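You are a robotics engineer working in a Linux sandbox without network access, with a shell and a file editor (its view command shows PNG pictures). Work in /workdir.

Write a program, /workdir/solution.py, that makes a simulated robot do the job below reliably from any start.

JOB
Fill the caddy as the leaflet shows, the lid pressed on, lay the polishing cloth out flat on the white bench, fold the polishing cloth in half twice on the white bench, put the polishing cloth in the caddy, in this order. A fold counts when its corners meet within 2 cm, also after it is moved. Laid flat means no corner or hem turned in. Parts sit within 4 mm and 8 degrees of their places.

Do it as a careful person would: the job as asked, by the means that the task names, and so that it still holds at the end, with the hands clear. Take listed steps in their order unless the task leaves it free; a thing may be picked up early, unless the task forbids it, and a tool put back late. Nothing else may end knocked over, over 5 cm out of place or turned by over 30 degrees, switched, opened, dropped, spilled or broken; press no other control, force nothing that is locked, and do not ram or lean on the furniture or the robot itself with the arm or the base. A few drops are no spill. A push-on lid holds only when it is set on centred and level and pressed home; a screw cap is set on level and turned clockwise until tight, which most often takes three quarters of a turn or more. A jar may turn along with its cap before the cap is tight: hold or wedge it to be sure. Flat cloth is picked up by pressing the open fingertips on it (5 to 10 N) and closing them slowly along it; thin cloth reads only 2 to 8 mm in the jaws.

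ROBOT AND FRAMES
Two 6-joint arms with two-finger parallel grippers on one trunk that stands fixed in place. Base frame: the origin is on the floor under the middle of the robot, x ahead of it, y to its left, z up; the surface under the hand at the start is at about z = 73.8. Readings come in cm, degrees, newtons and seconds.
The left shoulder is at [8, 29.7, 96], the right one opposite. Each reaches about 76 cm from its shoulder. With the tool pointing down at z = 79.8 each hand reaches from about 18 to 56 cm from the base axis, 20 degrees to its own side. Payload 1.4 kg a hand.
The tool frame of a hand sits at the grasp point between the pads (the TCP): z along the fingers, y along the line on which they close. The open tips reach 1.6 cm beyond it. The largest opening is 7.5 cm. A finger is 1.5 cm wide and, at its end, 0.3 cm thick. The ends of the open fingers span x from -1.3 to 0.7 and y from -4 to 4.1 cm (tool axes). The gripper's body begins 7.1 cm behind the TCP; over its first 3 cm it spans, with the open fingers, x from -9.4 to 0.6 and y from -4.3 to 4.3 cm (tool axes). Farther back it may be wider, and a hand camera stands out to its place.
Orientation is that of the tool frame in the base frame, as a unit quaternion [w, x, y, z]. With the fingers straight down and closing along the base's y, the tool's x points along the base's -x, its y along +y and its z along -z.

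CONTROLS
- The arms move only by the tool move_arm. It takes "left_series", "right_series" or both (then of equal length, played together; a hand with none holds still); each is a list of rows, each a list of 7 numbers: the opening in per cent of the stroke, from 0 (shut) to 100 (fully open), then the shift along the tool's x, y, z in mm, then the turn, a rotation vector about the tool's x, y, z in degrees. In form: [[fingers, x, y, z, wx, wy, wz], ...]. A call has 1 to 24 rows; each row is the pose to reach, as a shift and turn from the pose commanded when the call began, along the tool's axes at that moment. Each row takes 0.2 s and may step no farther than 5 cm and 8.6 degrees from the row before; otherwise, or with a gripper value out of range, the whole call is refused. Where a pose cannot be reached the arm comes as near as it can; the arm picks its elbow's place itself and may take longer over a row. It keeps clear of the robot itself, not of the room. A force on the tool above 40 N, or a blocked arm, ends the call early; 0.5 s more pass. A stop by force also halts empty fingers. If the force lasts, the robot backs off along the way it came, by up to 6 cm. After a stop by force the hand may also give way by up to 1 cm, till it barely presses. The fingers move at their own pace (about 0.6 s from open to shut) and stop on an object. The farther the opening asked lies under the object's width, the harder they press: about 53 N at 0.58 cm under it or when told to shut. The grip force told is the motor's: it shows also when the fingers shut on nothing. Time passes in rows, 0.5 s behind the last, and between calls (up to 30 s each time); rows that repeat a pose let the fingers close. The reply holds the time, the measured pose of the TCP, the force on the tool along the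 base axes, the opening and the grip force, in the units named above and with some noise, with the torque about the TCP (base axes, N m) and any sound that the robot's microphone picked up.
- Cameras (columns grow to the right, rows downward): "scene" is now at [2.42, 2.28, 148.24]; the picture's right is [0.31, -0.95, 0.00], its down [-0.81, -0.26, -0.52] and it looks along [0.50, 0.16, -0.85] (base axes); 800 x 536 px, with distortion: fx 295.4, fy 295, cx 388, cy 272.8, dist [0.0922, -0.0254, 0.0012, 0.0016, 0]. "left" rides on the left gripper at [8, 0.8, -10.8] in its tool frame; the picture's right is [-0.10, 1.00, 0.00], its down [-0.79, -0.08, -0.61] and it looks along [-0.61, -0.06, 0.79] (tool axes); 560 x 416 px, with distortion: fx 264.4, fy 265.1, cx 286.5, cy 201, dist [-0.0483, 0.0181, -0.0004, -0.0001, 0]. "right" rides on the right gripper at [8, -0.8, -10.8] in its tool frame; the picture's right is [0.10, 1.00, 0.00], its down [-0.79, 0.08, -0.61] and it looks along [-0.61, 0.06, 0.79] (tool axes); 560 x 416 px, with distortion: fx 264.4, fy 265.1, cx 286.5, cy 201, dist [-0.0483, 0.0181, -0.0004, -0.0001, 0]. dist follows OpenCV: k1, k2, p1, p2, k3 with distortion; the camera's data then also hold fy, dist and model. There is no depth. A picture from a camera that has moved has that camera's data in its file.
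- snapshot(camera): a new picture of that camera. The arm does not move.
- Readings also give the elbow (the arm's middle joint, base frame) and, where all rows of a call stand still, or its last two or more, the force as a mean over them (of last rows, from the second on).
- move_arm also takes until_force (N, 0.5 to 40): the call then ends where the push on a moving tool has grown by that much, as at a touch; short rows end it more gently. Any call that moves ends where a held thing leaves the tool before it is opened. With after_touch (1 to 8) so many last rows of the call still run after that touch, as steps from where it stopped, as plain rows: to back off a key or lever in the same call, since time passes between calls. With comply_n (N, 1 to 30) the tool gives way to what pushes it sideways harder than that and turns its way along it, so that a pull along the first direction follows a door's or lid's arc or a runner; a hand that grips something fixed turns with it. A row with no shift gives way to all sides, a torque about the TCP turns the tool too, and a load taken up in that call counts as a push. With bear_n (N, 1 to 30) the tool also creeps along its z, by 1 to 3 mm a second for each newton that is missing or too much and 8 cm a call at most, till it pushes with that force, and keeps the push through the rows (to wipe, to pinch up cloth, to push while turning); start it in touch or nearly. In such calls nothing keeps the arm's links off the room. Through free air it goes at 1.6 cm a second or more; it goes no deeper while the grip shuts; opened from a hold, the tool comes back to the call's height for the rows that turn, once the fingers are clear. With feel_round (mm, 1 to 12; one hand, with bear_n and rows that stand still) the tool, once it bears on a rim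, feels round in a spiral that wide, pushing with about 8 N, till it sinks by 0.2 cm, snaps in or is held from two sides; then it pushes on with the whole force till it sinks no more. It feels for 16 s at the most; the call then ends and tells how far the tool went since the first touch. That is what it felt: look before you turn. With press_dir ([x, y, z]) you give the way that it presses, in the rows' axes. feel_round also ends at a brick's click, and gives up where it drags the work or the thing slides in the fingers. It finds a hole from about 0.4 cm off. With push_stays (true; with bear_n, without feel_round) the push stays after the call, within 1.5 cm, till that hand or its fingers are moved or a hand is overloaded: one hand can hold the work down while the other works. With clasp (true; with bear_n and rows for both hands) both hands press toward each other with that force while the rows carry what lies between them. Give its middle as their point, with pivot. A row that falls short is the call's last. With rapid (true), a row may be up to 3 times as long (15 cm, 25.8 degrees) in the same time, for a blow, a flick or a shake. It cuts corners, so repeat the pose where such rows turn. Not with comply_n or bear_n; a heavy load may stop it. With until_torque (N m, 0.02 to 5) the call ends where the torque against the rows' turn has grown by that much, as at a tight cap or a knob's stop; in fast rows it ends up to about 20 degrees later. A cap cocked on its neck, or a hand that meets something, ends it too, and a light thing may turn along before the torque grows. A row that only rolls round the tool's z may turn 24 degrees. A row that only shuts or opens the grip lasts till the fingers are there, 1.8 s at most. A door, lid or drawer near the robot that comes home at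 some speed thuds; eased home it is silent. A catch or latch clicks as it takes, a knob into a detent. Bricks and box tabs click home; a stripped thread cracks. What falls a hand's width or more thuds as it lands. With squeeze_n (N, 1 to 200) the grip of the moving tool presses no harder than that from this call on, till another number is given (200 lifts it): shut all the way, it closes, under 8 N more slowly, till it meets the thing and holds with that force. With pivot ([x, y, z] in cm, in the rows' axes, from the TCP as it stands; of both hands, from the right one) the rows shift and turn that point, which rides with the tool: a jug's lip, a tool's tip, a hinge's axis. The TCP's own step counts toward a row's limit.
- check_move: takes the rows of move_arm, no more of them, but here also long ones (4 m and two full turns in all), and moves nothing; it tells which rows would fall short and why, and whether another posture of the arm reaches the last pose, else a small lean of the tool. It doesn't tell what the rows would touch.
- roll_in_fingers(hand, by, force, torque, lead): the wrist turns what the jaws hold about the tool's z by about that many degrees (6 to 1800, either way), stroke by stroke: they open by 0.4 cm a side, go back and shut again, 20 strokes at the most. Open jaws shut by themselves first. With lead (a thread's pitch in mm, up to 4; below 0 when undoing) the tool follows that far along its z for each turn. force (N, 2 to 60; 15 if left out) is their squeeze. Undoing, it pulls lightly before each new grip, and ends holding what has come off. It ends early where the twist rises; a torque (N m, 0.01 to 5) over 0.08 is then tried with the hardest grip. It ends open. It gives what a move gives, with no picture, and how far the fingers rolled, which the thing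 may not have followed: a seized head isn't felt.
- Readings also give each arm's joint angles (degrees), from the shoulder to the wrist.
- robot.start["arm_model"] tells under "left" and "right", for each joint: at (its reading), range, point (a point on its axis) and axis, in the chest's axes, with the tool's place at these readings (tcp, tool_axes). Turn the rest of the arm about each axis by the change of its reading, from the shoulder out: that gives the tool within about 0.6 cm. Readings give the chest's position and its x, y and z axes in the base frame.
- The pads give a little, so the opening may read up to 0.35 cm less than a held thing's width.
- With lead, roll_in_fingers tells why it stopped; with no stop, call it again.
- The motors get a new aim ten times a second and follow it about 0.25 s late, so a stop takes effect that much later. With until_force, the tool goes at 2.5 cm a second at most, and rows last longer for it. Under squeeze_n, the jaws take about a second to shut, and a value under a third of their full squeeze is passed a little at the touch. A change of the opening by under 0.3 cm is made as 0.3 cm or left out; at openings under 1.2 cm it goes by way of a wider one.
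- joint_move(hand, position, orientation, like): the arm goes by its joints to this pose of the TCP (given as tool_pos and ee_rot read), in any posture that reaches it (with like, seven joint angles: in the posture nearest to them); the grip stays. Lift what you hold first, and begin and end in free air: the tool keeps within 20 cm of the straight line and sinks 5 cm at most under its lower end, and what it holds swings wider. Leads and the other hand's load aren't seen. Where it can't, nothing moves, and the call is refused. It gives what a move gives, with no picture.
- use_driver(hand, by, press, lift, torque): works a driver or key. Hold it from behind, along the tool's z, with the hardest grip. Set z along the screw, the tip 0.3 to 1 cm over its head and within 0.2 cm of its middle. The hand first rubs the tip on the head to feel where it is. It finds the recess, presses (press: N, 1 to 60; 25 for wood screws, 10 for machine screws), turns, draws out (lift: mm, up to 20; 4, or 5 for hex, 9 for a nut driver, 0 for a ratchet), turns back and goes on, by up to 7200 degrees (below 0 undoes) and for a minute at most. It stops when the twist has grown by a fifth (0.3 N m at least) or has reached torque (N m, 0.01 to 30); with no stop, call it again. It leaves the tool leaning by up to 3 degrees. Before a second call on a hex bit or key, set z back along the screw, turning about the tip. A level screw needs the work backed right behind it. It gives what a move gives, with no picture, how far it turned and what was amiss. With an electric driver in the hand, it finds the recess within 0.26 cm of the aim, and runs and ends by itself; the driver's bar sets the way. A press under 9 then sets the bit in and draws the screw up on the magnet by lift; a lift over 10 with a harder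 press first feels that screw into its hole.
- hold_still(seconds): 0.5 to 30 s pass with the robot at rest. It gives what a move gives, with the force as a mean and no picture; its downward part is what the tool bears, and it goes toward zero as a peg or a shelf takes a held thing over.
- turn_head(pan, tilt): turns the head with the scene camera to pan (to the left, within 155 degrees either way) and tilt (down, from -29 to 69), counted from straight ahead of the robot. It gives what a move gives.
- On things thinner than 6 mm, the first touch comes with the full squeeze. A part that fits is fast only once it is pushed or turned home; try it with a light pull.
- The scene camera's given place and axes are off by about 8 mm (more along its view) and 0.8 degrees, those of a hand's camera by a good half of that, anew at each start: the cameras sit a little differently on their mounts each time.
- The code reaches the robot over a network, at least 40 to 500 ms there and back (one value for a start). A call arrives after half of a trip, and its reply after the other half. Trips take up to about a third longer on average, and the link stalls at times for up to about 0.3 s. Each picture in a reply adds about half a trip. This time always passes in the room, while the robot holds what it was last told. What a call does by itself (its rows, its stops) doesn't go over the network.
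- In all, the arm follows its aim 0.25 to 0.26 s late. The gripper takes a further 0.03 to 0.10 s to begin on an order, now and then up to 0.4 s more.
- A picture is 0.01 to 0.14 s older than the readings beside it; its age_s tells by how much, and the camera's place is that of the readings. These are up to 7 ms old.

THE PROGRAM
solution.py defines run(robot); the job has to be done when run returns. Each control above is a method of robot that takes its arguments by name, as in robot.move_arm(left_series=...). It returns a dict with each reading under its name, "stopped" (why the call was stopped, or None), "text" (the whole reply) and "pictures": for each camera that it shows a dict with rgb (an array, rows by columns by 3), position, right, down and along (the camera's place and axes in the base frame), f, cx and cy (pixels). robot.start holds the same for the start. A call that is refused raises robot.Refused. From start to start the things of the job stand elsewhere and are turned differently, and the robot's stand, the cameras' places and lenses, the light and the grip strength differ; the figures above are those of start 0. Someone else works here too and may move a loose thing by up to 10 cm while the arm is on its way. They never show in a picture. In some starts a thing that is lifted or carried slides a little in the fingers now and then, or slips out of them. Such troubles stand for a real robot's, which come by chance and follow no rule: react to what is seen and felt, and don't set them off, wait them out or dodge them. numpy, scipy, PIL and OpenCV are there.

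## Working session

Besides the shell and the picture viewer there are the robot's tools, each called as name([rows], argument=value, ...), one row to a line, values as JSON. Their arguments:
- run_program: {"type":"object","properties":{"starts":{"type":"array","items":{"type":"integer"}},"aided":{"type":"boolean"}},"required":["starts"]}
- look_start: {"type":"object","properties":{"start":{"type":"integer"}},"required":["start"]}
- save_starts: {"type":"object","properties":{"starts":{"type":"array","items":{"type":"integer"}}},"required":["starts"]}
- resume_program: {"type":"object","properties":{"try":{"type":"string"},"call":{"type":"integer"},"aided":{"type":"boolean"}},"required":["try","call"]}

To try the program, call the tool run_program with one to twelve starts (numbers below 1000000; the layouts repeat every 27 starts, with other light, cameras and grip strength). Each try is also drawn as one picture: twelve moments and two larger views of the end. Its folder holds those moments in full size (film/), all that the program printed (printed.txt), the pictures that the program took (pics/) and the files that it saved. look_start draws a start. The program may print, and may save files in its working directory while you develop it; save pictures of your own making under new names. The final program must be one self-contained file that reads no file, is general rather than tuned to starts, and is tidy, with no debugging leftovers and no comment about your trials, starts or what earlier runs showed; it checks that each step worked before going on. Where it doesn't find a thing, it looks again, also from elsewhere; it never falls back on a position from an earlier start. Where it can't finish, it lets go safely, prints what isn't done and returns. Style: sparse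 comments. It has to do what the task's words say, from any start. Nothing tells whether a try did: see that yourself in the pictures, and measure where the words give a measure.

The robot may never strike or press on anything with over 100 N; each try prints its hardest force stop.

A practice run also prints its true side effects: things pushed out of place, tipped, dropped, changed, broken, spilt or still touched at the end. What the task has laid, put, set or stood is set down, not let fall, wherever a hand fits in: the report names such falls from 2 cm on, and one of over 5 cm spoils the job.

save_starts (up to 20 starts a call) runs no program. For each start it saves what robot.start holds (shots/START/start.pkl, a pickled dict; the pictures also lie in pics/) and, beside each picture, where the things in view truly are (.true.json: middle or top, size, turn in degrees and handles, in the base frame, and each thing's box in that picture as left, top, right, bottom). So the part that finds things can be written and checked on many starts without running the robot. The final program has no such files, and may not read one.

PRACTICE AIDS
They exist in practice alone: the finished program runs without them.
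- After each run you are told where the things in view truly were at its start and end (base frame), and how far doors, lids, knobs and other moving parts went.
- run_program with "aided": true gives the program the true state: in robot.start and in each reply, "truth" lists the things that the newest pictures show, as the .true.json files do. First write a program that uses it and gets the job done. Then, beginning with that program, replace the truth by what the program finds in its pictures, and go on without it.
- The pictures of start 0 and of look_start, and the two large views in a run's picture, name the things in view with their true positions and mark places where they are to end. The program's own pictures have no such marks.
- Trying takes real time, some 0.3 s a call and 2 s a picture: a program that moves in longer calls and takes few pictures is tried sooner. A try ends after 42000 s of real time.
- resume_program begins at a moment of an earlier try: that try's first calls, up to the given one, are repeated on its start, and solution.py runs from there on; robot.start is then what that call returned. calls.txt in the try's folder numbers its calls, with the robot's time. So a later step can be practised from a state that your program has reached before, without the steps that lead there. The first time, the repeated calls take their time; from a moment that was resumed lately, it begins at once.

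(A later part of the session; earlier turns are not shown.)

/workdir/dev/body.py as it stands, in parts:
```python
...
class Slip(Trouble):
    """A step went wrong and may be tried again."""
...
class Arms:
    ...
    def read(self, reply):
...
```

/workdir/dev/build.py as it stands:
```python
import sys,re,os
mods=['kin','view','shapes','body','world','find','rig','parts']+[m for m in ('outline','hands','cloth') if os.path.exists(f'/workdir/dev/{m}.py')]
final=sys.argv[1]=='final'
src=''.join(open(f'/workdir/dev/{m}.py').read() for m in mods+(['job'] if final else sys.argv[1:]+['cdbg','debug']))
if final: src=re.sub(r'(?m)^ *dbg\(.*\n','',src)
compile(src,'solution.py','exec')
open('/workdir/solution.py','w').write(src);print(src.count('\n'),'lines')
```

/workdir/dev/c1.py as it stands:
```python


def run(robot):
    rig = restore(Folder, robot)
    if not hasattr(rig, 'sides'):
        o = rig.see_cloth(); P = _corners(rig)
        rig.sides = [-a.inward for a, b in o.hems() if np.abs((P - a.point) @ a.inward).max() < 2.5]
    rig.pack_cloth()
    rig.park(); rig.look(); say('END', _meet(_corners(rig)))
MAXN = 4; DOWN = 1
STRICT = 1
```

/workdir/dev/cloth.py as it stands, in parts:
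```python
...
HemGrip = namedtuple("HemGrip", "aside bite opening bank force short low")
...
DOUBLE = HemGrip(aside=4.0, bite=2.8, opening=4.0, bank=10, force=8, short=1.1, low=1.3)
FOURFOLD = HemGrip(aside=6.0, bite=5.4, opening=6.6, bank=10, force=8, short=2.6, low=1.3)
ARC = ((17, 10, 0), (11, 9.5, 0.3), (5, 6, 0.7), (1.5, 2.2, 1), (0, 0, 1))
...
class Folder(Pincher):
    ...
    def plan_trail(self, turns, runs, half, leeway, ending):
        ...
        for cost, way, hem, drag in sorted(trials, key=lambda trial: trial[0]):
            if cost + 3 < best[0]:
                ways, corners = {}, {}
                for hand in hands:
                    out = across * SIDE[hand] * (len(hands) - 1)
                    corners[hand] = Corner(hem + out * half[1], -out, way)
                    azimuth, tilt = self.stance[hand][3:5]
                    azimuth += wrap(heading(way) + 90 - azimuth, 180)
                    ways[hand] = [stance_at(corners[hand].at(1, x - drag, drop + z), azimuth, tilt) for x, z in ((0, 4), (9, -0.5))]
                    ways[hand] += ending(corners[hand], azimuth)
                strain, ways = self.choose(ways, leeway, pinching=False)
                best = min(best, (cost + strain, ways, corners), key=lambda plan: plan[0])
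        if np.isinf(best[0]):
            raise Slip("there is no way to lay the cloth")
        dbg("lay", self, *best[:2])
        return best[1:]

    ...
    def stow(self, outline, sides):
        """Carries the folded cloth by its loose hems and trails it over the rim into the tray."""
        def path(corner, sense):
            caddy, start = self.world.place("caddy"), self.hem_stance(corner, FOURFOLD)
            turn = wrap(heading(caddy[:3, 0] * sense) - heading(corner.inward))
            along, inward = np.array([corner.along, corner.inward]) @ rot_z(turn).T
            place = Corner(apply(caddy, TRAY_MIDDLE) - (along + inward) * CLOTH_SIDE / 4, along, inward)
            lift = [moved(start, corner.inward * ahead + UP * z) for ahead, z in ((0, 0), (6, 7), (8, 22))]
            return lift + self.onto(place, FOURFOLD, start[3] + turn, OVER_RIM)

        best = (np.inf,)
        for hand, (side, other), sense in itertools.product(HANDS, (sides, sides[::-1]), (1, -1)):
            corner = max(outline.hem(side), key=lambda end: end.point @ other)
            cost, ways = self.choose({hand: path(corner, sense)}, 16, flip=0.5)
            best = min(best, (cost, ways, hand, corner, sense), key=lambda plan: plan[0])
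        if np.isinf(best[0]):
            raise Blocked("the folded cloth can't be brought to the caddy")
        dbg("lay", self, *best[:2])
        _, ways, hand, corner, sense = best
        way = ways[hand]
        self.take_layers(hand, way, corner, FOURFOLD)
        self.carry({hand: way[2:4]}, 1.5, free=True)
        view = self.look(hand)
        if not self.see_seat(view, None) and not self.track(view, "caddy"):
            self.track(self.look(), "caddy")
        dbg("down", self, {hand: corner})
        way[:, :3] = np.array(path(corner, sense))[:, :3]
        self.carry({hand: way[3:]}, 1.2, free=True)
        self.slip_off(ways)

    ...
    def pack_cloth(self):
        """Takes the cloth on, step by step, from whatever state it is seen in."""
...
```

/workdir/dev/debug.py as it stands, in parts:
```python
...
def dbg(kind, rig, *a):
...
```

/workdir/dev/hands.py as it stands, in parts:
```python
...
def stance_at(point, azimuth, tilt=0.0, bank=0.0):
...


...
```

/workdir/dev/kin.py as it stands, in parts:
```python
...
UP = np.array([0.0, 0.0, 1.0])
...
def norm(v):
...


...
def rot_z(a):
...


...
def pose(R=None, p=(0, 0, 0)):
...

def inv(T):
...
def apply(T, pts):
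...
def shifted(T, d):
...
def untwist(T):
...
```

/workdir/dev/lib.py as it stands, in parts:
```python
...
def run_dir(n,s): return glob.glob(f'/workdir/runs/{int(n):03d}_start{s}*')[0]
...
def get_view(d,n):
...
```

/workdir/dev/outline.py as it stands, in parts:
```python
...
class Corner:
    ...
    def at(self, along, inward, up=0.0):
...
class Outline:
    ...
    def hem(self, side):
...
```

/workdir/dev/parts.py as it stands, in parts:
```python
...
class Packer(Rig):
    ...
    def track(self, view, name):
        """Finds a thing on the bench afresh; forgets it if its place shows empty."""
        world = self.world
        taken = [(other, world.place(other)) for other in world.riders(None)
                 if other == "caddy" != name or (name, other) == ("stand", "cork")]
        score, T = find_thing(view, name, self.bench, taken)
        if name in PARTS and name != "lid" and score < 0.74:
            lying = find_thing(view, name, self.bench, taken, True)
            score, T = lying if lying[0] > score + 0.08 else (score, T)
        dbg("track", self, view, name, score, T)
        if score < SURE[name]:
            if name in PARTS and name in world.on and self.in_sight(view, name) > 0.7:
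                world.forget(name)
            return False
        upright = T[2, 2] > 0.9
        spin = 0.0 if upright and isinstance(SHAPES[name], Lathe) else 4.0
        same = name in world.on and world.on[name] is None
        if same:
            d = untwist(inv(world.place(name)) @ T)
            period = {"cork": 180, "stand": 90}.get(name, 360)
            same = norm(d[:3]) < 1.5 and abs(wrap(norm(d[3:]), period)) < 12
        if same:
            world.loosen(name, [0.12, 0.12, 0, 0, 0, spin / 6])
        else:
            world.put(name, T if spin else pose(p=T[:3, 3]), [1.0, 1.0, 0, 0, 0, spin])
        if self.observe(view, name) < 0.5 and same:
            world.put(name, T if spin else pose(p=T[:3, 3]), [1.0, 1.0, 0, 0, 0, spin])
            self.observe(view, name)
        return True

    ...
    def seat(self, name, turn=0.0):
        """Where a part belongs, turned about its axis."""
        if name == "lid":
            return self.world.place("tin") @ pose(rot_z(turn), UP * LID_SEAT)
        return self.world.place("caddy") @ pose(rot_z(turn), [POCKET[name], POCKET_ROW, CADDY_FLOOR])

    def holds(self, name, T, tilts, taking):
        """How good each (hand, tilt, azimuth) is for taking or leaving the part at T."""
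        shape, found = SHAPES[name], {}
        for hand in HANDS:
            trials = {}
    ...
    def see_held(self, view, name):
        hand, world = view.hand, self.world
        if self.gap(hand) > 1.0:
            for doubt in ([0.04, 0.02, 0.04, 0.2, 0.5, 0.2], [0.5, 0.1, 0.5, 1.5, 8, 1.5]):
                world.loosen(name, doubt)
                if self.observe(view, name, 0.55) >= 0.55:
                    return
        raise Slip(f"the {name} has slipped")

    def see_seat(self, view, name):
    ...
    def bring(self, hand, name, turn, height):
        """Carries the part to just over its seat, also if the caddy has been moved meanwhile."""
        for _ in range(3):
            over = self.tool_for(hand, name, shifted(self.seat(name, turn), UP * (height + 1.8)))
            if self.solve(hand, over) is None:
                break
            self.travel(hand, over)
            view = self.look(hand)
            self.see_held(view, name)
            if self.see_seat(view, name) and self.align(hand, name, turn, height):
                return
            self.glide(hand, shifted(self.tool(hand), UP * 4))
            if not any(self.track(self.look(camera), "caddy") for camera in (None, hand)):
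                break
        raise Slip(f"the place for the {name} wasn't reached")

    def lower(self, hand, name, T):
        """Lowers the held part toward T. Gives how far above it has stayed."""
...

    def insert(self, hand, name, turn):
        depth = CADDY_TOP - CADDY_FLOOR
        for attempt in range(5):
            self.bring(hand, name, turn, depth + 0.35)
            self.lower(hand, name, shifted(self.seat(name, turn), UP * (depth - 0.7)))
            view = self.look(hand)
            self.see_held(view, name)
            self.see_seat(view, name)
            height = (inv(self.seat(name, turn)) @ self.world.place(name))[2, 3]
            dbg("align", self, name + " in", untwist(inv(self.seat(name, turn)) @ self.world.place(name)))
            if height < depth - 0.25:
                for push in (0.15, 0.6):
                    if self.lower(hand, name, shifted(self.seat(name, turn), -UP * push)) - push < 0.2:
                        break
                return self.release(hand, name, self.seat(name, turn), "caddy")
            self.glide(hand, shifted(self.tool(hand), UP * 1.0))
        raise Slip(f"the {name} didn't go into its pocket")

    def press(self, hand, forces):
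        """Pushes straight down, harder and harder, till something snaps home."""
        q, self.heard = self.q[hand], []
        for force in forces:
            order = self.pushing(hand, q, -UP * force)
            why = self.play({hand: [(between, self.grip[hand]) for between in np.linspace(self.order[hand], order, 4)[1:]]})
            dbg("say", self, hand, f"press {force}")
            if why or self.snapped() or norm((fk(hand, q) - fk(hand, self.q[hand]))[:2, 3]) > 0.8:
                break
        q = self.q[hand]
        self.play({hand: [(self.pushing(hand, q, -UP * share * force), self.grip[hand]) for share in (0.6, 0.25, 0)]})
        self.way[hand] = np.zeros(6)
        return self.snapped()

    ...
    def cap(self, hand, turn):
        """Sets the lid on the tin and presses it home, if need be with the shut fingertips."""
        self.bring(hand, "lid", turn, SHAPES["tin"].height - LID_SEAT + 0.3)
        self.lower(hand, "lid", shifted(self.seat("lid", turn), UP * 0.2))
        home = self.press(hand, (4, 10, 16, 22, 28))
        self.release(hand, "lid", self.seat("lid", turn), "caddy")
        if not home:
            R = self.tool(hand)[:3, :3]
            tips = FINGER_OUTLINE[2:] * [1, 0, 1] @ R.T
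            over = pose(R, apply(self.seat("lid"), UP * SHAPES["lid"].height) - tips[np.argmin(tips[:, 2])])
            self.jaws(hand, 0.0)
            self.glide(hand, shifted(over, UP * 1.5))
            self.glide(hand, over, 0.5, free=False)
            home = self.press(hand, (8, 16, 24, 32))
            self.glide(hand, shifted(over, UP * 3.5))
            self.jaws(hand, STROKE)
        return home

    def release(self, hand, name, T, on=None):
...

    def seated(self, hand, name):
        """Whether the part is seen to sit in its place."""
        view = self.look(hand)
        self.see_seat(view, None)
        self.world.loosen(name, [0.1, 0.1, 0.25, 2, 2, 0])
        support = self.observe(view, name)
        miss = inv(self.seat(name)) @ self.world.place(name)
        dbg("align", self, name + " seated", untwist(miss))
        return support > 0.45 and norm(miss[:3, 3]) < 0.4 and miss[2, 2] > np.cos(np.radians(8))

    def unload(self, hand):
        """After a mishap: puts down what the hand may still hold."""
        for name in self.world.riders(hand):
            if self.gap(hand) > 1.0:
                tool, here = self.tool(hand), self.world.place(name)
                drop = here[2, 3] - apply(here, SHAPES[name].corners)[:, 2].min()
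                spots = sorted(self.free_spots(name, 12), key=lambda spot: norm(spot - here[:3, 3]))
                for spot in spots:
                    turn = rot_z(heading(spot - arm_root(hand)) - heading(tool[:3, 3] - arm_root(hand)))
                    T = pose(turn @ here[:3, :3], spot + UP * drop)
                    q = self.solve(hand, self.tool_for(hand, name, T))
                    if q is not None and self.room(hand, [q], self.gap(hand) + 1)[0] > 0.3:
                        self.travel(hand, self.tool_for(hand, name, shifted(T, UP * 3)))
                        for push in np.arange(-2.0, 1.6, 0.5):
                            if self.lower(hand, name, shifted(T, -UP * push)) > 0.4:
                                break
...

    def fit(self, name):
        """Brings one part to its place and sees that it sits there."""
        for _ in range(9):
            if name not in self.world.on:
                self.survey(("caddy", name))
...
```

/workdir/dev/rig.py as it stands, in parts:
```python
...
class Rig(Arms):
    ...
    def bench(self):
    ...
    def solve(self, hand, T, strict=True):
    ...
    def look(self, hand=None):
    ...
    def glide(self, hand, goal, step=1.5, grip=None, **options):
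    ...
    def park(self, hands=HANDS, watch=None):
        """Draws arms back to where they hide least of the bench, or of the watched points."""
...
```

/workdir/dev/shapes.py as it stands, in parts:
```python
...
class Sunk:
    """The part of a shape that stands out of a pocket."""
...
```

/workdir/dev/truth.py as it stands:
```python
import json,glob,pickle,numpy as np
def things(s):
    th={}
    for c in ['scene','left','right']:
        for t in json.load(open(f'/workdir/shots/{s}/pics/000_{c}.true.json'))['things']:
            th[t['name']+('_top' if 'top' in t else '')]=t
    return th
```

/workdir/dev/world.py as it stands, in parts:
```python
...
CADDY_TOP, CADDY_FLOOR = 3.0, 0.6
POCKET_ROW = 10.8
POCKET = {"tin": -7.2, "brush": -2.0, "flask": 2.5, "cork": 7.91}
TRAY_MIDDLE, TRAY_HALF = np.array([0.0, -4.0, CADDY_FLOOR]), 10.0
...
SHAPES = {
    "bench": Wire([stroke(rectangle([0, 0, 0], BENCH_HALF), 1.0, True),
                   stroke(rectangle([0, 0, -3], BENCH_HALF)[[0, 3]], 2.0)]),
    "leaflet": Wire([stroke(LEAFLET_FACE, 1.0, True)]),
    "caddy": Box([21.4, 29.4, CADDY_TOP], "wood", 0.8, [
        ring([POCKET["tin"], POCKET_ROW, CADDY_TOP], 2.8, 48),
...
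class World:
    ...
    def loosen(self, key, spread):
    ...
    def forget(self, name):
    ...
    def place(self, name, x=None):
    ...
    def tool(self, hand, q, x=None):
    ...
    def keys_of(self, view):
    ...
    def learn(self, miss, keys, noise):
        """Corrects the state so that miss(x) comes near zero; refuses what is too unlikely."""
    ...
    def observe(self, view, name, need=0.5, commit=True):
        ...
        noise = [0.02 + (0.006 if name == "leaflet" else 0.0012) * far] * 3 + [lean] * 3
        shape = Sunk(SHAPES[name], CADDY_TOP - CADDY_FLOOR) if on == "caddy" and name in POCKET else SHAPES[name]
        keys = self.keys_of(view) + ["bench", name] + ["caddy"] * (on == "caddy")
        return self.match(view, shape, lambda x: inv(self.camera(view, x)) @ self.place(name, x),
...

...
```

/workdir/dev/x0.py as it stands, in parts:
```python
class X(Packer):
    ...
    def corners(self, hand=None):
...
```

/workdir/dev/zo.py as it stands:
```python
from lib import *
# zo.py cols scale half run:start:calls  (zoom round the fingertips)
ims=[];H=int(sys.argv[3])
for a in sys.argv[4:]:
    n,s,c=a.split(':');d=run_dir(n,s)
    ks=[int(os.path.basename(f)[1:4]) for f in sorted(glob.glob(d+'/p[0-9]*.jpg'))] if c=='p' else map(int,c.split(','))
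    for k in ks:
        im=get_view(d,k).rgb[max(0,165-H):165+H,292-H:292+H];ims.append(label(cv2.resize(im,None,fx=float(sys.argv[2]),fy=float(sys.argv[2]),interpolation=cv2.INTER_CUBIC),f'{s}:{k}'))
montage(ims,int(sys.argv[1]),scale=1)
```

```bash
cd /workdir; dev/lg 44 4 183 207 'route\| obs\|track' 150 | head -50; cd dev; python - <<'E'
from lib import *
d=run_dir(44,4)
for k in (183,185,187,189,191,193,195,200,202,207):
    t=get_view(d,k).truth;c=t['cork block'];C=t['caddy'];T=pose(rot_z(C['yaw']),np.array(C['centre'])-UP*1.5)
    print(k,np.round(apply(inv(T),c['centre'])-[POCKET['cork'],POCKET_ROW,3.0],2),c['yaw']-180-C['yaw'],c.get('tilt'))
E
cd ..; python dev/zo.py 4 2.2 100 44:4:193,195,202,207
```

```text
183 260s align cork [-0.11 -0.01 0.12 0.45 -0.19 0.21]
184 261s follow r n2 [ 0.09 0.49 -0.45 0.35 0.01 -0.04] 
185 261s align cork [-0.11 0.09 -0.12 0.02 0.12 0.34]
186 263s follow r n2 [ 0.09 0.18 -0.25 0.39 -0.21 -0.07] 
187 263s align cork [-0.1 -0.27 -0.17 -0.55 -0.09 0.28]
188 265s follow r n2 [ 0.17 -0.04 -0.57 -0.01 -0.08 -0.07] 
189 265s align cork [-0.02 0.37 0.27 0.65 -0.3 0.2 ]
190 266s follow r n2 [ 0.03 0.1 0.04 0.28 -0.04 -0.07] 
191 266s align cork [-0.01 -0.17 -0.02 -0.39 -0.03 0.06]
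192 268s follow r n2 [ 0.06 -0.09 0. 0.24 -0.11 0.13] 
193 268s align cork [-0.01 -0.09 0.04 -0.17 -0.06 -0.03]
194 270s follow r n4 [ 0.01 -0.32 -0.62 0.47 0.06 -0.02] 
195 270s align cork in [ 0.05 0.28 2.29 0.61 -0.03 -0.01]
196 272s follow r n2 [-0.11 0.33 -0.79 0.73 0.02 0.08] 
197 273s follow r n2 [ 0. -0.18 1.05 -1.09 -0.11 -0.13] 
199 275s follow r n3 [-0.05 0.1 -0.42 0.39 0.32 0.21] 
200 275s align cork [ 0. 0.05 0.17 0.04 0.27 -0.17]
201 278s follow r n5 [-0.15 -0.24 -0.42 0.5 0.07 -0.25] 
202 278s align cork in [0.07 0.09 2.13 0.18 0.04 0.12]
203 280s follow r n7 [-0.01 -1.95 -1.36 2.7 0.06 -0.24] 
204 283s follow r n8 [-0.11 -2.36 -1.52 3.12 0.27 -0.43] 
206 286s follow r n6 [ 0.01 0.41 -0.56 0.18 -0.01 0.01] 
207 286s align cork seated [ 0. 0. 0. 0. 0. -0.]
183 [-0.23 -0.21  3.  ] -1.0 2
185 [-0.17  0.01  2.7 ] -1.0 2
187 [-0.2 -0.4  2.6] -1.0 3
189 [-0.11  0.22  3.1 ] -1.0 2
191 [-0.12 -0.29  2.9 ] -1.0 2
193 [-0.04 -0.17  2.8 ] -1.0 2
195 [0.01 0.14 2.4 ] -1.0 2
200 [-0.05 -0.07  3.1 ] -1.0 3
202 [-0.05 -0.07  2.3 ] -1.0 3
207 [ 0.49 -0.28  1.  ] 0.0 47
```

View /workdir/v/a.png

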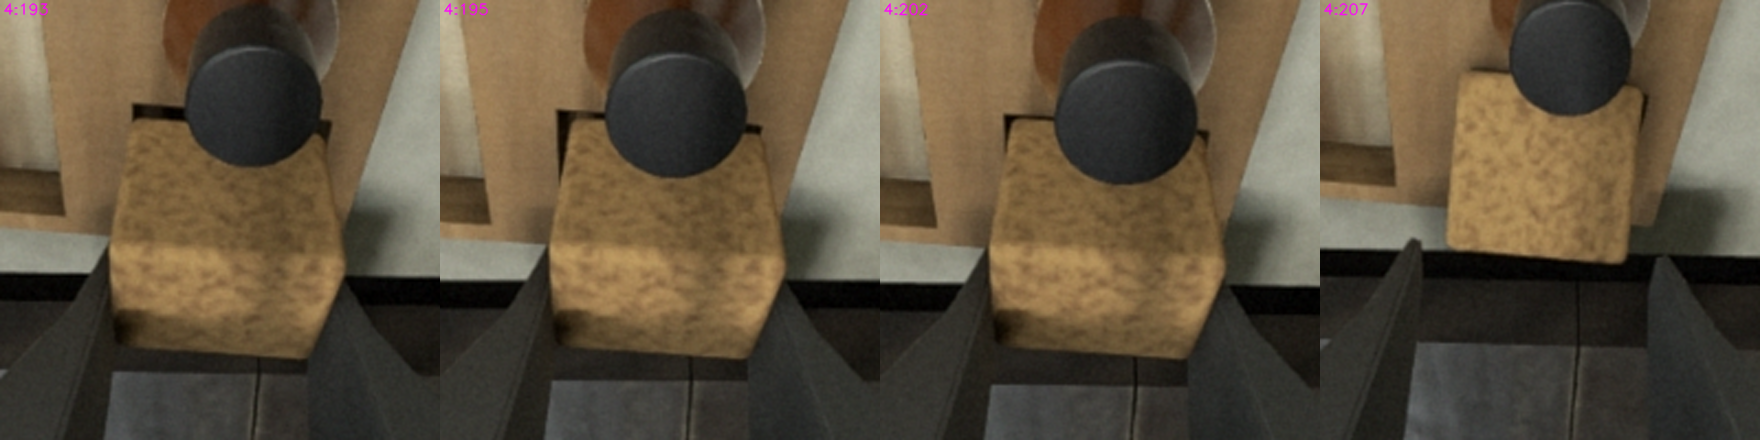

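```bash
cd /workdir; for s in 0 4 8 9 10 11; do echo "== $s"; grep -h ' in \[\|seated' runs/044_start$s/log.txt | sed 's/ align//; s/ [0-9]*s / /' | tr -s ' ' | awk '{print}' | cut -c1-46 | tr '\n' ';'; echo; done; cat dev/shapes.py | sed -n '1,256p' | grep -n "def \|class "
```

```text
== 0
46 tin in [-0. 0.03 1.74 -0.03 0.23 -0.01];50 tin seated [-0.04 0.02 0.16 0.4 0.02 50. ];88 lid seated [ 0.01 0.04 0.03 -0.49 -1.45 20.;116 brush in [ 0.02 -0.08 1.92 0.15 -0.19 0.03;120 brush seated [ 0.08 -0.01 -0.03 0.97 -0.3 ;171 flask in [-0.06 0.01 1.94 0. 0.04 -0.1 ];176 flask seated [ -0.03 0.05 0.1 -0.62 -0.58 ;192 cork in [-0.02 -0.09 2.45 0.07 0.16 0.03];201 cork in [ 0.01 0.04 1.74 0.13 0.12 -0.02];205 cork seated [ 0.01 -0.01 0.05 1.22 -0.08 -;
== 4
40 tin in [-0.6 0.04 2.42 -0.09 0.52 0.02];74 tin in [-0.11 0.02 1.47 -0.02 0.08 0.1 ];78 tin seated [ -0. -0.01 -0.06 0.49 -0.81 110;106 lid seated [ -0.1 0.04 0.04 0.45 -2.18 -30;124 brush in [ 0.16 0.34 2.25 0.48 -0.41 0.12];143 brush in [ 0.02 0.07 1.71 0.2 -0.17 0.07];147 brush seated [ 0.03 -0.04 -0.08 0.95 -0.73;167 flask in [ 0.02 0.05 1.88 -0. -0.12 0.11];171 flask seated [ 0.02 -0.1 0.17 2.39 0.35 11;195 cork in [ 0.05 0.28 2.29 0.61 -0.03 -0.01];202 cork in [0.07 0.09 2.13 0.18 0.04 0.12];207 cork seated [ 0. 0. 0. 0. 0. -0.];
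== 8
34 tin in [-0.12 -0.09 1.63 -0.11 0.33 0.17];38 tin seated [ 0.02 0.03 0.04 -0.22 -0.28 -15;69 lid seated [-0.02 -0.04 -0.09 1.29 -1.85 0.;86 brush in [0.04 0.01 1.64 0.03 0.07 0.04];90 brush seated [ 0.04 0.04 0.11 -1.83 -1. -13;108 flask in [-0.01 0.09 1.7 0.63 -0.87 0.01];113 flask seated [ -0.02 0.08 0.05 0.39 -0.35 ;134 cork in [ 0.03 -0.03 1.94 0.04 -0.15 0.14];138 cork seated [ 0.09 0.05 0.11 -3.53 0.42 -1;
== 9
38 tin in [-0.05 -0.08 1.89 -0.26 0.25 0.09];42 tin seated [-0.08 -0.08 0.1 0.53 -0.28 30. ;76 lid seated [ 0.02 -0.01 -0.01 0.9 -0.21 10.;97 brush in [-0.05 0.05 1.98 -0.03 -0.16 0.17];102 brush seated [ 0.02 -0.03 0.1 0.79 -0.91 7;126 flask in [ 0.19 0.25 1.87 2.01 -3.88 0.14];131 flask seated [ 0.03 0. 0.09 1.43 0.49 119.;158 cork in [-0.05 0.18 2.02 0.15 0.11 0.15];162 cork seated [ 0.04 -0.01 0.01 1.42 -0.13 -;
== 10
36 tin in [ 0.09 -0.06 1.82 -0.13 -0.23 -0. ];40 tin seated [ 0.04 0.07 -0.01 -0.13 0.38 50.;62 lid seated [-0.07 -0.04 0.04 0.83 -2.05 20.;80 brush in [-0.04 -0.01 1.89 -0.12 -0.07 -0.0;85 brush seated [ 0.01 -0.03 -0.02 0.42 -0.32 ;101 flask in [-0.06 0.05 1.84 -0.09 0.6 -0.04];106 flask seated [-0.02 -0.02 0.11 -0.24 -0.75;124 cork in [0.11 0.29 2.25 0.59 0.1 0.35];135 cork in [ 0.01 -0.25 1.78 -0.09 -0.33 -0.0;139 cork seated [ 0.02 -0.03 -0.02 1.16 -0.09 ;
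== 11
42 tin in [-0.02 -0.04 1.87 -0.2 0.29 0.04];46 tin seated [-0.02 -0.03 0.15 0.35 -0.27 60.;75 lid seated [-0.06 -0.12 0.09 0.71 -0.84 -0.;91 brush in [ 0.07 -0.06 2.02 0.19 -0.46 0.03];95 brush seated [ 0.01 -0. -0.03 0.22 -0.55 60;120 flask in [ 0. 0.06 1.95 0.23 0.06 -0.02];125 flask seated [-0.02 0.02 0.2 -0.08 -0.3 10;171 cork in [-0.05 0.19 2.28 0.39 -0.21 0.14];184 cork in [ 0.05 0.03 1.89 -0.06 -0.18 -0.05;188 cork seated [-0.02 0. -0.08 -0.09 -0.83 0.;
5:def stroke(points, step, closed=False):
16:def ring(centre, radius, n):
22:def rectangle(centre, half):
26:def joined(parts):
30:class Lathe:
33:    def __init__(self, profile, rims, colours):
40:    def skin(self):
50:    def width(self, z):
53:    def distance(self, p):
58:    def edges(self, eye):
72:class Box:
73:    def __init__(self, size, colour=None, step=0.35, top=()):
80:    def skin(self):
85:    def distance(self, p):
89:    def edges(self, eye):
103:class Wire:
104:    def __init__(self, parts):
107:    def edges(self, eye):
111:class Group:
112:    def __init__(self, members):
115:    def edges(self, eye):
120:class Sunk:
123:    def __init__(self, shape, depth):
126:    def edges(self, eye):
131:def contrast(a, b):
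140:def edge_pixels(view, shape, T):
150:def seek_edges(view, px, normal, reach):
167:class Fit:
168:    def __init__(self, x, information, support, counts):
172:def fit_edges(items, place, spread, reaches=(8, 5, 3, 2, 2), start=None):
184:        def misses(y):
202:def edge_maps(view):
220:def best_shift(view, shape, T, reach):
233:def locate(view, shape, place, count):
```

```bash
cd /workdir; dev/lg 44 11 130 140 'follow\|route\| obs None\|track\|obs right \(flask\|brush\|tin\|lid\|stand\)' 150 | head -14; echo; dev/lg 44 4 36 42 'follow\|route\| obs None\|obs right \(flask\|brush\|lid\|stand\)' 150 | head -14; echo; grep -h "left the tool\|thud" runs/*/log.txt | cut -c1-60 | awk '{print $1}' | wc -l; grep -c "left the tool\|thud" runs/*/log.txt | grep -v ':0'; cat dev/find.py
```

```text
130 170s at grasp [-0.1 0.04 -0.06] [-0.6, -0.9, 1.9]
133 173s obs right cork 0.94 err [-0.64 0.07 0.41]
136 181s obs right cork 0.45 err [-1.09 -0.47 0.96]
136 181s obs right cork 0.56 err [-1.12 -0.59 0.84]
136 181s obs right caddy 0.97 err [-1.01 -0.42 0.27]
138 183s obs right cork 0.54 err [-1.24 -0.68 0.66]
138 183s obs right cork 0.54 err [-1.24 -0.68 0.66]
138 183s SLIP the cork has slipped

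36 56s obs right tin 0.93 err [-0.06 -0.16 0.02]
36 56s obs right caddy 0.93 err [ 0. -0.18 -0.02]
36 56s align tin [-1.19 -0.07 -0.26 -0.38 1.19 0.35]
38 58s obs right tin 0.90 err [-0.16 -0.37 0.07]
38 58s obs right caddy 0.95 err [-0.02 -0.19 -0.03]
38 58s align tin [-0.04 0.06 0.3 0.04 -1.16 0.2 ]
40 60s obs right tin 0.86 err [ 0.09 -0.38 -0. ]
40 60s obs right caddy 0.94 err [ 0.01 -0.21 -0.01]
40 60s align tin in [-0.6 0.04 2.42 -0.09 0.52 0.02]
41 62s SLIP the place for the tin wasn't reached

39
runs/019_start6/log.txt:2
runs/033_start7/log.txt:1
runs/038_start7/log.txt:2
runs/039_start7/log.txt:4
runs/044_start0/log.txt:4
runs/044_start10/log.txt:8
runs/044_start11/log.txt:6
runs/044_start8/log.txt:10
runs/044_start9/log.txt:2


# ---------------------------------------------------------------- finding things

def ramp(v, a, b):
    return np.clip((v - a) / (b - a), 0, 1)


def plane_grid(T, half, cell):
    a, b = (np.arange(-h, h + 1e-6, cell) for h in half)
    return apply(T, np.stack([*np.meshgrid(a, b, indexing="ij"), np.zeros((len(a), len(b)))], -1))


def find_bench(view, level):
    """The place (x, y, yaw) of a bright rectangle of the bench's size."""
    bright = np.log(view.smooth.min(2) + 10)
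    ahead = heading(view.T[:3, 2])
    deep, wide = np.round(BENCH_HALF).astype(int)
    px = view.project(plane_grid(pose(rot_z(ahead), toward(ahead) * 52 + UP * level), (16, 40), 1.0))
    white = np.percentile(sample(bright, px)[view.shows(px)], 75)
    best = (-np.inf, None)
    for yaw in ahead + np.arange(-36, 37, 1.5):
        grid = plane_grid(pose(rot_z(yaw), toward(ahead) * 62 + UP * level), (80, 95), 1.0)
        px = view.project(grid)
        seen = ndimage.binary_erosion(view.shows(px), iterations=2) * (90 / norm(grid - view.T[:3, 3])) ** 2
        flat = np.minimum(sample(bright, px) - white, 0)
        pale = (2 * ramp(flat, -1.0, -0.2) - 1) * seen
        score = 2 * ndimage.uniform_filter(pale, (2 * deep, 2 * wide), mode="constant")
        for axis, (half, other) in enumerate(((deep, wide), (wide, deep))):
            rise = np.clip(np.roll(flat, -2, axis) - np.roll(flat, 2, axis), -0.9, 0.9) * seen
            rise = ndimage.uniform_filter1d(rise, 2 * other, 1 - axis, mode="constant")
            rise = ndimage.uniform_filter1d(rise, 3, axis)
            score = score + np.roll(rise, half, axis) - np.roll(rise, -half, axis)
        score, grid = score[deep:-deep, wide:-wide], grid[deep:-deep, wide:-wide]
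        at = np.unravel_index(np.argmax(score), score.shape)
        if score[at] > best[0]:
            best = (score[at], [*grid[at][:2], yaw])
    return best[1]


def bench_white(view, bench, bare):
    """The bare bench's colour in a picture, and how much of it shows."""
    px = view.project(plane_grid(bench @ pose(p=[-12, 0, 0]), (21, 45), 1.5)).reshape(-1, 2)
    colours = sample(view.smooth, px)[view.shows(px) & (sample(np.float32(bare), px) > 0.9)]
    colours = colours[colours.min(1) > 0.62 * colours.max(1)]
    if len(colours) < 40:
        return np.zeros(3), 0.0
    least = colours.min(1)
    low, high = np.percentile(least, [55, 90])
    return colours[(least >= low) & (least <= high)].mean(0), (len(colours) / 1000) ** 2


def colour_maps(view):
    """How much each pixel looks like each colour, judged against the bench's white."""
    if not hasattr(view, "colours"):
        r, g, b = cv2.split(np.log((view.smooth + 6) / (view.white + 6).astype(np.float32)))
        red, gold, light = r - g, g - b, np.maximum(r, g)
        warm = red + gold
        view.colours = {
            "green": ramp(red, -0.06, -0.17),
            "yellow": ramp(gold - red, 0.15, 0.3) * ramp(red, -0.08, 0) * ramp(light, -0.9, -0.5),
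            "cloth": ramp(gold - 1.2 * red, 0.15, 0.45) * ramp(red, -0.06, 0.02),
            "red": ramp(red - 0.8 * gold, 0.06, 0.2),
            "brown": ramp(red, 0.03, 0.13) * ramp(light, -0.35, -0.6),
            "black": ramp(light, -0.15, -0.55) * ramp(np.abs(warm), 0.35, 0.2),
            "wood": ramp(red, 0.03, 0.1) * ramp(warm, 0.12, 0.27) * ramp(gold - 1.5 * red, 0.3, 0.15),
            "olive": ramp(warm, 0.08, 0.2) * ramp(red, -0.02, 0.04) * ramp(light, -0.1, -0.3),
            "pale": ramp(light, -0.95, -0.45) * ramp(np.abs(red), 0.16, 0.08),
            "bristle": ramp(light, -0.5, -0.2) * ramp(np.abs(warm - 0.16), 0.25, 0.08),
        }
    return view.colours


def resting(name, fallen):
    """The poses in which a thing may rest over the origin."""
    shape = SHAPES[name]
    if not fallen:
        return [pose(rot_z(a)) for a in ([0] if isinstance(shape, Lathe) else range(0, 180, 6 if name == "caddy" else 20))]
    if isinstance(shape, Box):
        sides = [(rot_y(90), shape.half[0]), (rot_x(90), shape.half[1])]
    else:
        (foot, _), (belly, z) = shape.profile[0], shape.profile[np.argmax(shape.profile[:, 0])]
        rise = (belly - foot) / z if z > 1 else 0.0
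        sides = [(rot_y(90 - np.degrees(rise)), foot + rise * shape.height / 2)]
    return [pose(rot_z(a) @ R, UP * z) @ pose(p=-UP * shape.height / 2)
            for R, z in sides for a in range(0, 360 // len(sides), 15)]


def likely_places(view, name, bench, fallen=False, count=4):
    """Poses at which the picture has a thing's colours, with other colours round them."""
    shape, maps = SHAPES[name], colour_maps(view)
    cell = 1.5 if name == "caddy" else 0.8 if fallen or isinstance(shape, Box) else 0.5
    grid = plane_grid(bench @ pose(p=[-7, 0, 0]), BENCH_HALF - [7, 0], cell)
    main = max(shape.skin(), key=lambda band: band[0] not in ("pale", "bristle"))[0]
    px = view.project(grid + UP * min(shape.height / 4, 1.0))
    apart = cv2.distanceTransform(np.uint8(cv2.blur(maps[main] * view.clear, (3, 3)) < 0.5), cv2.DIST_L2, 3)
    near = sample(apart, px) < max(shape.radius, shape.height / 2) * view.focal[0] / norm(grid - view.T[:3, 3])
    spots = grid[near & (np.abs(px - view.centre) < 1.1 * view.centre).all(-1)]
    found = []
    for rest in resting(name, fallen) if len(spots) else []:
        shares, sights = [], []
        for colour, P, N in shape.skin():
            P = spots[:, None] + apply(rest, P)
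            px = view.project(P)
            facing = ramp((unit(view.T[:3, 3] - P) * (N @ rest[:3, :3].T)).sum(-1), 0.1, 0.5)
            weight = facing * view.shows(px)
            shares.append(((sample(maps[colour], px) * weight).sum(1) + 0.3) / (weight.sum(1) + 0.5))
            sights.append([weight.sum(1), facing.sum(1)])
        seen, whole = np.sum(sights, 0)
        px = view.project(spots[:, None] + apply(rest, shape.corners))
        ways = ring([0, 0, 0], 1, 12)[0][:, :2]
        outer = np.take_along_axis(px, np.argmax(px @ ways.T, 1)[..., None], 1)
        margin = (0.7 + 0.08 * shape.radius) * view.focal[0] / norm(spots - view.T[:3, 3])
        outer = outer + ways * margin[:, None, None]
        outer = np.concatenate([outer, (outer + np.roll(outer, 1, 1)) / 2], 1)
        spill = (sample(maps[main], outer) * view.shows(outer)).mean(1)
        score = np.prod(shares, 0) ** (1 / len(shares)) * (1 - spill) * ramp(seen / (whole + 1e-6), 0.2, 0.7)
        found += [(score[k], shifted(rest, spots[k]), spots[k]) for k in np.argsort(-score)[:400] if score[k] > 0.3]
    best = []
    for entry in sorted(found, key=lambda e: -e[0]):
        if len(best) < count and all(norm(entry[2] - other[2]) > max(shape.radius, 2.0) for other in best):
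            best.append(entry)
    return [entry[:2] for entry in best]


def find_thing(view, name, bench, taken=(), fallen=False):
    """The best pose of a thing on the bench by colours and edges, away from taken spots, and its score."""
    shape, back = SHAPES[name], inv(view.T)
    spread = np.array([1.2, 1.2, 4.0] if name == "caddy" else [0.5, 0.5, 14.0])
    best = (0.0, None)
    for colour, T in likely_places(view, name, bench, fallen, 2 if name == "caddy" else 4):
        middle = apply(T, UP * shape.height / 2)
        if any(SHAPES[other].distance(apply(inv(at), middle)) < 0 for other, at in taken):
            continue
        for turn in {"caddy": (0, 180), "cork": (0, 45, 90, 135), "stand": (0, 30, 60)}.get(name, (0,)):
            def place(y):
                dx, dy, spin = y[:3] * spread
                moved = middle + [dx, dy, 0] + unit(middle - view.T[:3, 3]) * 0.7 * y[3]
                return pose(rot_z(turn + spin), moved) @ shifted(T, -middle)

            fit = locate(view, shape, lambda y: back @ place(y), 4)
            if fit is not None and fit.support[0] * colour ** 0.5 > best[0]:
                best = (fit.support[0] * colour ** 0.5, place(fit.x * [1, 1, 1, 0]))
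    return best


def find_leaflet(view, bench):
    P, D = SHAPES["leaflet"].edges(None)
    spots = plane_grid(bench @ pose(p=[12, 0, 0]), (11, 28), 0.8).reshape(-1, 3)
    maps, best = edge_maps(view), (0.0, None)
    for turn in range(-24, 25, 3):
        R = bench[:3, :3] @ rot_z(turn)
        px = view.project(spots[:, None] + P @ R.T)
        along = view.project(spots[:, None] + (P + 0.1 * D) @ R.T) - px
        kind = np.round(np.arctan2(along[..., 0], -along[..., 1]) / (np.pi / 8)).astype(int) % 8
        c = np.clip(np.round(px).astype(int), 0, [view.width - 1, view.height - 1])
        score = maps[kind, c[..., 1], c[..., 0]].mean(1)
        if score.max() > best[0]:
            best = (score.max(), pose(R, spots[np.argmax(score)]))
    return best


def cloth_mask(view, bare=True):
    """The larger yellow patches."""
    mask = np.uint8((cv2.blur(colour_maps(view)["cloth"], (3, 3)) > 0.5) & bare)
    _, labels, stats, _ = cv2.connectedComponentsWithStats(mask)
    areas = np.r_[0, stats[1:, cv2.CC_STAT_AREA]]
    return (areas > max(40, 0.03 * areas.max()))[labels]


def heap_points(view, bench, bare):
    """Points in the crumpled cloth, to keep clear of."""
    grid = plane_grid(bench @ pose(p=UP * 2), BENCH_HALF, 1.5).reshape(-1, 3)
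    mask = ndimage.binary_erosion(cloth_mask(view, bare), iterations=3)
    return grid[sample(np.float32(mask), view.project(grid)) > 0.5]
```

```bash
cd /workdir; for s in 0 4 8 9 10 11; do grep -h 'press \|heard\|align lid \[' runs/044_start$s/log.txt | tail -8 | awk '/align/{a=$0;next} {if(a)print substr(a,1,70);a=""; print}' | sed 's/ [0-9]*s / /' | tr -s ' ' | cut -c1-50 | sed 's/press \([0-9]*\) \[.*/p\1/' | tr '\n' ';'; echo; done; grep -h "thud" runs/044*/log.txt | head -3; grep -n "learn(" dev/*.py | grep -v "^dev/\(x\|cal\|t\)"
```

```text
72 p4;73 p10;74 p16;75 p22;76 p28;83 p8;84 ! {'heard': 'snap'};84 p16;
98 align lid [ 0.06 0.01 -0.03 -0.01 -0.27 -0.05];100 p4;101 p10;102 ! {'heard': 'snap'};102 p16;
61 align lid [ 0.03 0.04 0.08 0.14 -0.19 0.05];63 p4;64 p10;65 ! {'heard': 'snap'};65 p16;
68 align lid [ 0.05 -0.01 -0.01 -0.19 0.07 -0.05];70 p4;71 p10;72 ! {'heard': 'snap'};72 p16;
54 align lid [-0.04 -0.04 -0.2 0.01 0.17 -0.03];56 p4;57 p10;58 ! {'heard': 'snap'};58 p16;
66 align lid [ 0.04 -0.06 -0.1 0.01 -0.09 -0.1 ];68 p4;69 p10;70 p16;71 ! {'heard': 'snap'};71 p22;
dev/world.py:131:    def learn(self, miss, keys, noise):
```

```bash
cd /workdir; sed -n '120,130p' dev/shapes.py; python - <<'E'
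s=open('/workdir/dev/parts.py').read()
s=s.replace('''            for doubt in ([0.04, 0.02, 0.04, 0.2, 0.5, 0.2], [0.5, 0.1, 0.5, 1.5, 8, 1.5]):
                world.loosen(name, doubt)
                if self.observe(view, name, 0.55) >= 0.55:
                    return
''','''            for doubt, need in (([0.04, 0.02, 0.04, 0.2, 0.5, 0.2], 0.52), ([0.5, 0.1, 0.5, 1.5, 8, 1.5], 0.45)):
                world.loosen(name, doubt)
                if self.observe(view, name, need) >= need:
                    return
''')
s=s.replace('''            if self.solve(hand, over) is None:
                break
''','''            if norm((self.world.tool(hand, self.solve(hand, over, False)) - over)[:3, 3]) > 1:
                break
''')
a=s.index('    def insert(self');b=s.index('    def press(self')
s=s[:a]+'''    def enter(self, hand, name, turn):
        """Lowers the part's foot into its pocket. Where it stands on the rim instead, that tells its true height."""
        def sunk(x):
            return CADDY_TOP - (inv(self.world.place("caddy", x)) @ self.world.place(name, x))[2:3, 3]

        for depth in (0.7, 1.0):
            self.lower(hand, name, shifted(self.seat(name, turn), UP * (POCKET_DEPTH - depth)))
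            view = self.look(hand)
            self.see_held(view, name)
            self.see_seat(view, name)
            dbg("align", self, name + " in", untwist(inv(self.seat(name, turn)) @ self.world.place(name)))
            if sunk(self.world.x)[0] > 0.55:
                return True
        self.world.learn(sunk, self.world.keys_of(view) + ["bench", name], [0.15])
        return False

    def insert(self, hand, name, turn):
        for _ in range(6):
            self.bring(hand, name, turn, POCKET_DEPTH + 0.35)
            for push, enough in ((0.15, 0.2), (0.6, 0.3), (1.2, 0.5)) if self.enter(hand, name, turn) else ():
                if self.lower(hand, name, shifted(self.seat(name, turn), -UP * push)) - push < enough:
                    return self.release(hand, name, self.seat(name, turn), "caddy")
            rise = self.seat(name)[2, 3] + POCKET_DEPTH + 1 - self.world.place(name)[2, 3]
            self.glide(hand, shifted(self.tool(hand), UP * rise))
        raise Slip(f"the {name} didn't go into its pocket")

'''+s[b:]
s=s.replace("        q, self.heard = self.q[hand], []\n","        q = self.q[hand]\n")
s=s.replace('''        self.lower(hand, "lid", shifted(self.seat("lid", turn), UP * 0.2))
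''','''        self.heard = []
        self.lower(hand, "lid", shifted(self.seat("lid", turn), UP * 0.2))
''')
s=s.replace('''if other == "caddy" != name or (name, other) == ("stand", "cork")]''','''if other == "caddy" != name or {name, other} == {"stand", "cork"}]''')
s=s.replace('''        for _ in range(9):
            if name not in self.world.on:''','''        for attempt in range(9):
            if name not in self.world.on:''')
s=s.replace('''                if name == "lid":
                    self.cap(hand, turn)
                else:
                    self.insert(hand, name, turn)
                if self.seated(hand, name):
                    return
                self.world.forget(name)
''','''                home = self.cap(hand, turn) if name == "lid" else self.insert(hand, name, turn)
                if self.seated(hand, name) and home:
                    return
''').replace("for attempt in range(9):\n            if name not","for _ in range(9):\n            if name not")
s=s.replace('''                    return self.release(hand, name, self.seat(name, turn), "caddy")
            rise''','''                    self.release(hand, name, self.seat(name, turn), "caddy")
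                    return True
            rise''')
a=s.index('    def seated(self');b=s.index('    def unload(self')
s=s[:a]+'''    def seated(self, hand, name):
        """Whether the part is seen to sit in its place."""
        for camera in (hand, None):
            view = self.look(camera)
            self.see_seat(view, None)
            self.world.loosen(name, [0.1, 0.1, 0.25, 2, 2, 0])
            if self.observe(view, name, 0.45) >= 0.45:
                miss = inv(self.seat(name)) @ self.world.place(name)
                dbg("align", self, name + " seated", untwist(miss))
                return norm(miss[:3, 3]) < 0.4 and miss[2, 2] > np.cos(np.radians(8))
            self.park()
        self.world.forget(name)
        return False

'''+s[b:]
open('/workdir/dev/parts.py','w').write(s)
s=open('/workdir/dev/world.py').read()
s=s.replace("POCKET_ROW = 10.8\n","POCKET_ROW, POCKET_DEPTH = 10.8, CADDY_TOP - CADDY_FLOOR\n")
s=s.replace('''        shape = Sunk(SHAPES[name], CADDY_TOP - CADDY_FLOOR) if on == "caddy" and name in POCKET else SHAPES[name]
''','''        shape = SHAPES[name]
        if on and name in POCKET:
            foot = (inv(self.place("caddy")) @ self.place(name))[:3, 3] - [POCKET[name], POCKET_ROW, CADDY_TOP]
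            shape = Sunk(shape, -foot[2]) if norm(foot[:2]) < 1 and foot[2] < -0.2 else shape
''')
open('/workdir/dev/world.py','w').write(s)

s=open('/workdir/dev/cloth.py').read()
s=s.replace("stance_at(corners[hand].at(1, x - drag, drop + z), azimuth, tilt) for x, z in ((0, 4), (9, -0.5))]","stance_at(corners[hand].at(1, -x * drag, drop + z), azimuth, tilt) for x, z in ((1, 4), (0.1, -0.5))]")
s=s.replace("corner = max(outline.hem(side), key=lambda end: end.point @ other)","corner = max(outline.hem(-sides[1]), key=lambda end: end.point @ sides[0])")
s=s.replace("FOURFOLD = HemGrip(aside=6.0, bite=5.4, opening=6.6, bank=10, force=8, short=2.6, low=1.3)","FOURFOLD = HemGrip(aside=6.0, bite=4.4, opening=5.8, bank=6, force=8, short=1.6, low=1.3)")
open('/workdir/dev/cloth.py','w').write(s)
s=open('/workdir/dev/c1.py').read()
s=s.replace("    rig.pack_cloth()","        rig.sides.sort(key=lambda s: s @ rig.bench[:3, 0])\n    rig.pack_cloth()")
open('/workdir/dev/c1.py','w').write(s)
E
python dev/build.py state c1
```

```text
class Sunk:
    """The part of a shape that stands out of a pocket."""

    def __init__(self, shape, depth):
        self.shape, self.depth = shape, depth

    def edges(self, eye):
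        P, D = self.shape.edges(eye)
        return P[P[:, 2] > self.depth], D[P[:, 2] > self.depth]


2569 lines
```

resume_program(try="041_start7", call=429, aided=true)

```text
start 7: the program ran to its end; ended at 824 s after 20 calls; force stops 0; side effects: none; picture: runs/045_start7/film.png
truly, at the start (base frame, cm): caddy middle [53.3, -23.3, 76.4], turned -96.0 degrees; beeswax tin middle [61.7, 17.6, 77.1], turned 18.0 degrees; round wax brush middle [64.2, 10.0, 80.4], turned 146.0 degrees; small oil flask middle [54.2, 3.0, 79.1], turned -13.0 degrees; cork block middle [45.8, 9.5, 77.3], turned -10.0 degrees; tin lid middle [53.8, 25.2, 75.5], turned -84.0 degrees; polishing cloth middle [39.6, 37.1, 77.3], its own corners [[42.9, 33.4, 75.0], [48.8, 41.9, 75.8], [41.4, 41.6, 79.3], [27.8, 36.1, 75.1]], 20% lying open; white bench top [61.0, 10.1, 75.0], turned -82.0 degrees; caddy top [49.3, -22.9, 75.5], turned -96.0 degrees; brush stand middle [56.0, -3.8, 76.1], turned -82.0 degrees
truly, at the end (base frame, cm): caddy middle [53.3, -23.3, 76.4], turned -96.0 degrees; beeswax tin middle [64.7, -17.2, 77.7], turned -47.0 degrees; round wax brush middle [64.2, -22.4, 81.0], turned 71.0 degrees; small oil flask middle [63.9, -26.9, 79.7], turned 11.0 degrees; cork block middle [63.2, -32.2, 77.9], turned -96.0 degrees; tin lid middle [64.7, -17.2, 79.6], turned -148.0 degrees; polishing cloth middle [42.4, 17.4, 75.4], its own corners [[34.2, 14.0, 75.8], [33.5, 12.6, 75.6], [33.9, 13.1, 75.6], [34.0, 12.6, 76.4]], 27% lying open; white bench top [61.0, 10.1, 75.0], turned -82.0 degrees; caddy top [49.3, -22.9, 75.5], turned -96.0 degrees; brush stand middle [56.0, -3.8, 76.1], turned -82.0 degrees
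KeyError: 'enough'
G26 6:the cloth wasn't where it had been seen G26 10:the cloth wasn't where it had been seen G26 14:the cloth wasn't where it had been seen G26 18:the cloth wasn't where it had been seen G26 real 66s
```

```bash
cd /workdir; dev/lg 45 7 0 999 'follow\|route\| obs \|touch\|STAGE\| inf \|^ \| hold ' 220 | head -30; python dev/sh.py 4 0.7 '45:7:p'
```

```text
4 760s CLOTH 2 area 0.26 flaw 0.43 [-0.2 0.1 0.5 0.4] 0.60 0.30 open 0.27 [0.9 0.7 0.7 1.5] MEET [1.5 0.6] all 1.6
4 760s lay 14.28 l [20 32]>[19 85] roll 6>-116 tilt 35 bank -40 lean 95
6 770s corner None seen-true 
6 770s SLIP the cloth wasn't where it had been seen
8 776s CLOTH 2 area 0.26 flaw 0.42 [-0.2 0.1 0.5 0.4] 0.60 0.30 open 0.27 [0.9 0.7 0.7 1.5] MEET [1.5 0.6] all 1.6
8 776s lay 14.29 l [20 32]>[19 85] roll 6>-116 tilt 35 bank -40 lean 95
10 787s corner None seen-true 
10 787s SLIP the cloth wasn't where it had been seen
12 792s CLOTH 2 area 0.26 flaw 0.42 [-0.2 0. 0.5 0.4] 0.60 0.30 open 0.27 [0.9 0.7 0.7 1.5] MEET [1.5 0.6] all 1.6
12 792s lay 14.29 l [20 32]>[19 85] roll 6>-116 tilt 35 bank -40 lean 95
14 803s corner None seen-true 
14 803s SLIP the cloth wasn't where it had been seen
16 808s CLOTH 2 area 0.26 flaw 0.42 [-0.2 0.1 0.5 0.4] 0.60 0.30 open 0.27 [0.9 0.7 0.7 1.5] MEET [1.5 0.6] all 1.6
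16 808s lay 14.29 l [20 32]>[19 85] roll 6>-116 tilt 35 bank -40 lean 95
18 819s corner None seen-true 
18 819s SLIP the cloth wasn't where it had been seen
20 824s CLOTH 2 area 0.26 flaw 0.43 [-0.2 0. 0.5 0.4] 0.60 0.40 open 0.27 [0.9 0.7 0.7 1.5] MEET [1.5 0.6] all 1.6
20 824s Traceback (most recent call last):
KeyError: 'enough'

Traceback (most recent call last):
  File "/workdir/dev/sh.py", line 16, in <module>
    montage(ims,int(sys.argv[1]),scale=float(sys.argv[2]))
    ~~~~~~~^^^^^^^^^^^^^^^^^^^^^^^^^^^^^^^^^^^^^^^^^^^^^^^
  File "/workdir/dev/util.py", line 6, in montage
    H=max(i.shape[0] for i in ims);W=max(i.shape[1] for i in ims)
ValueError: max() iterable argument is empty
```

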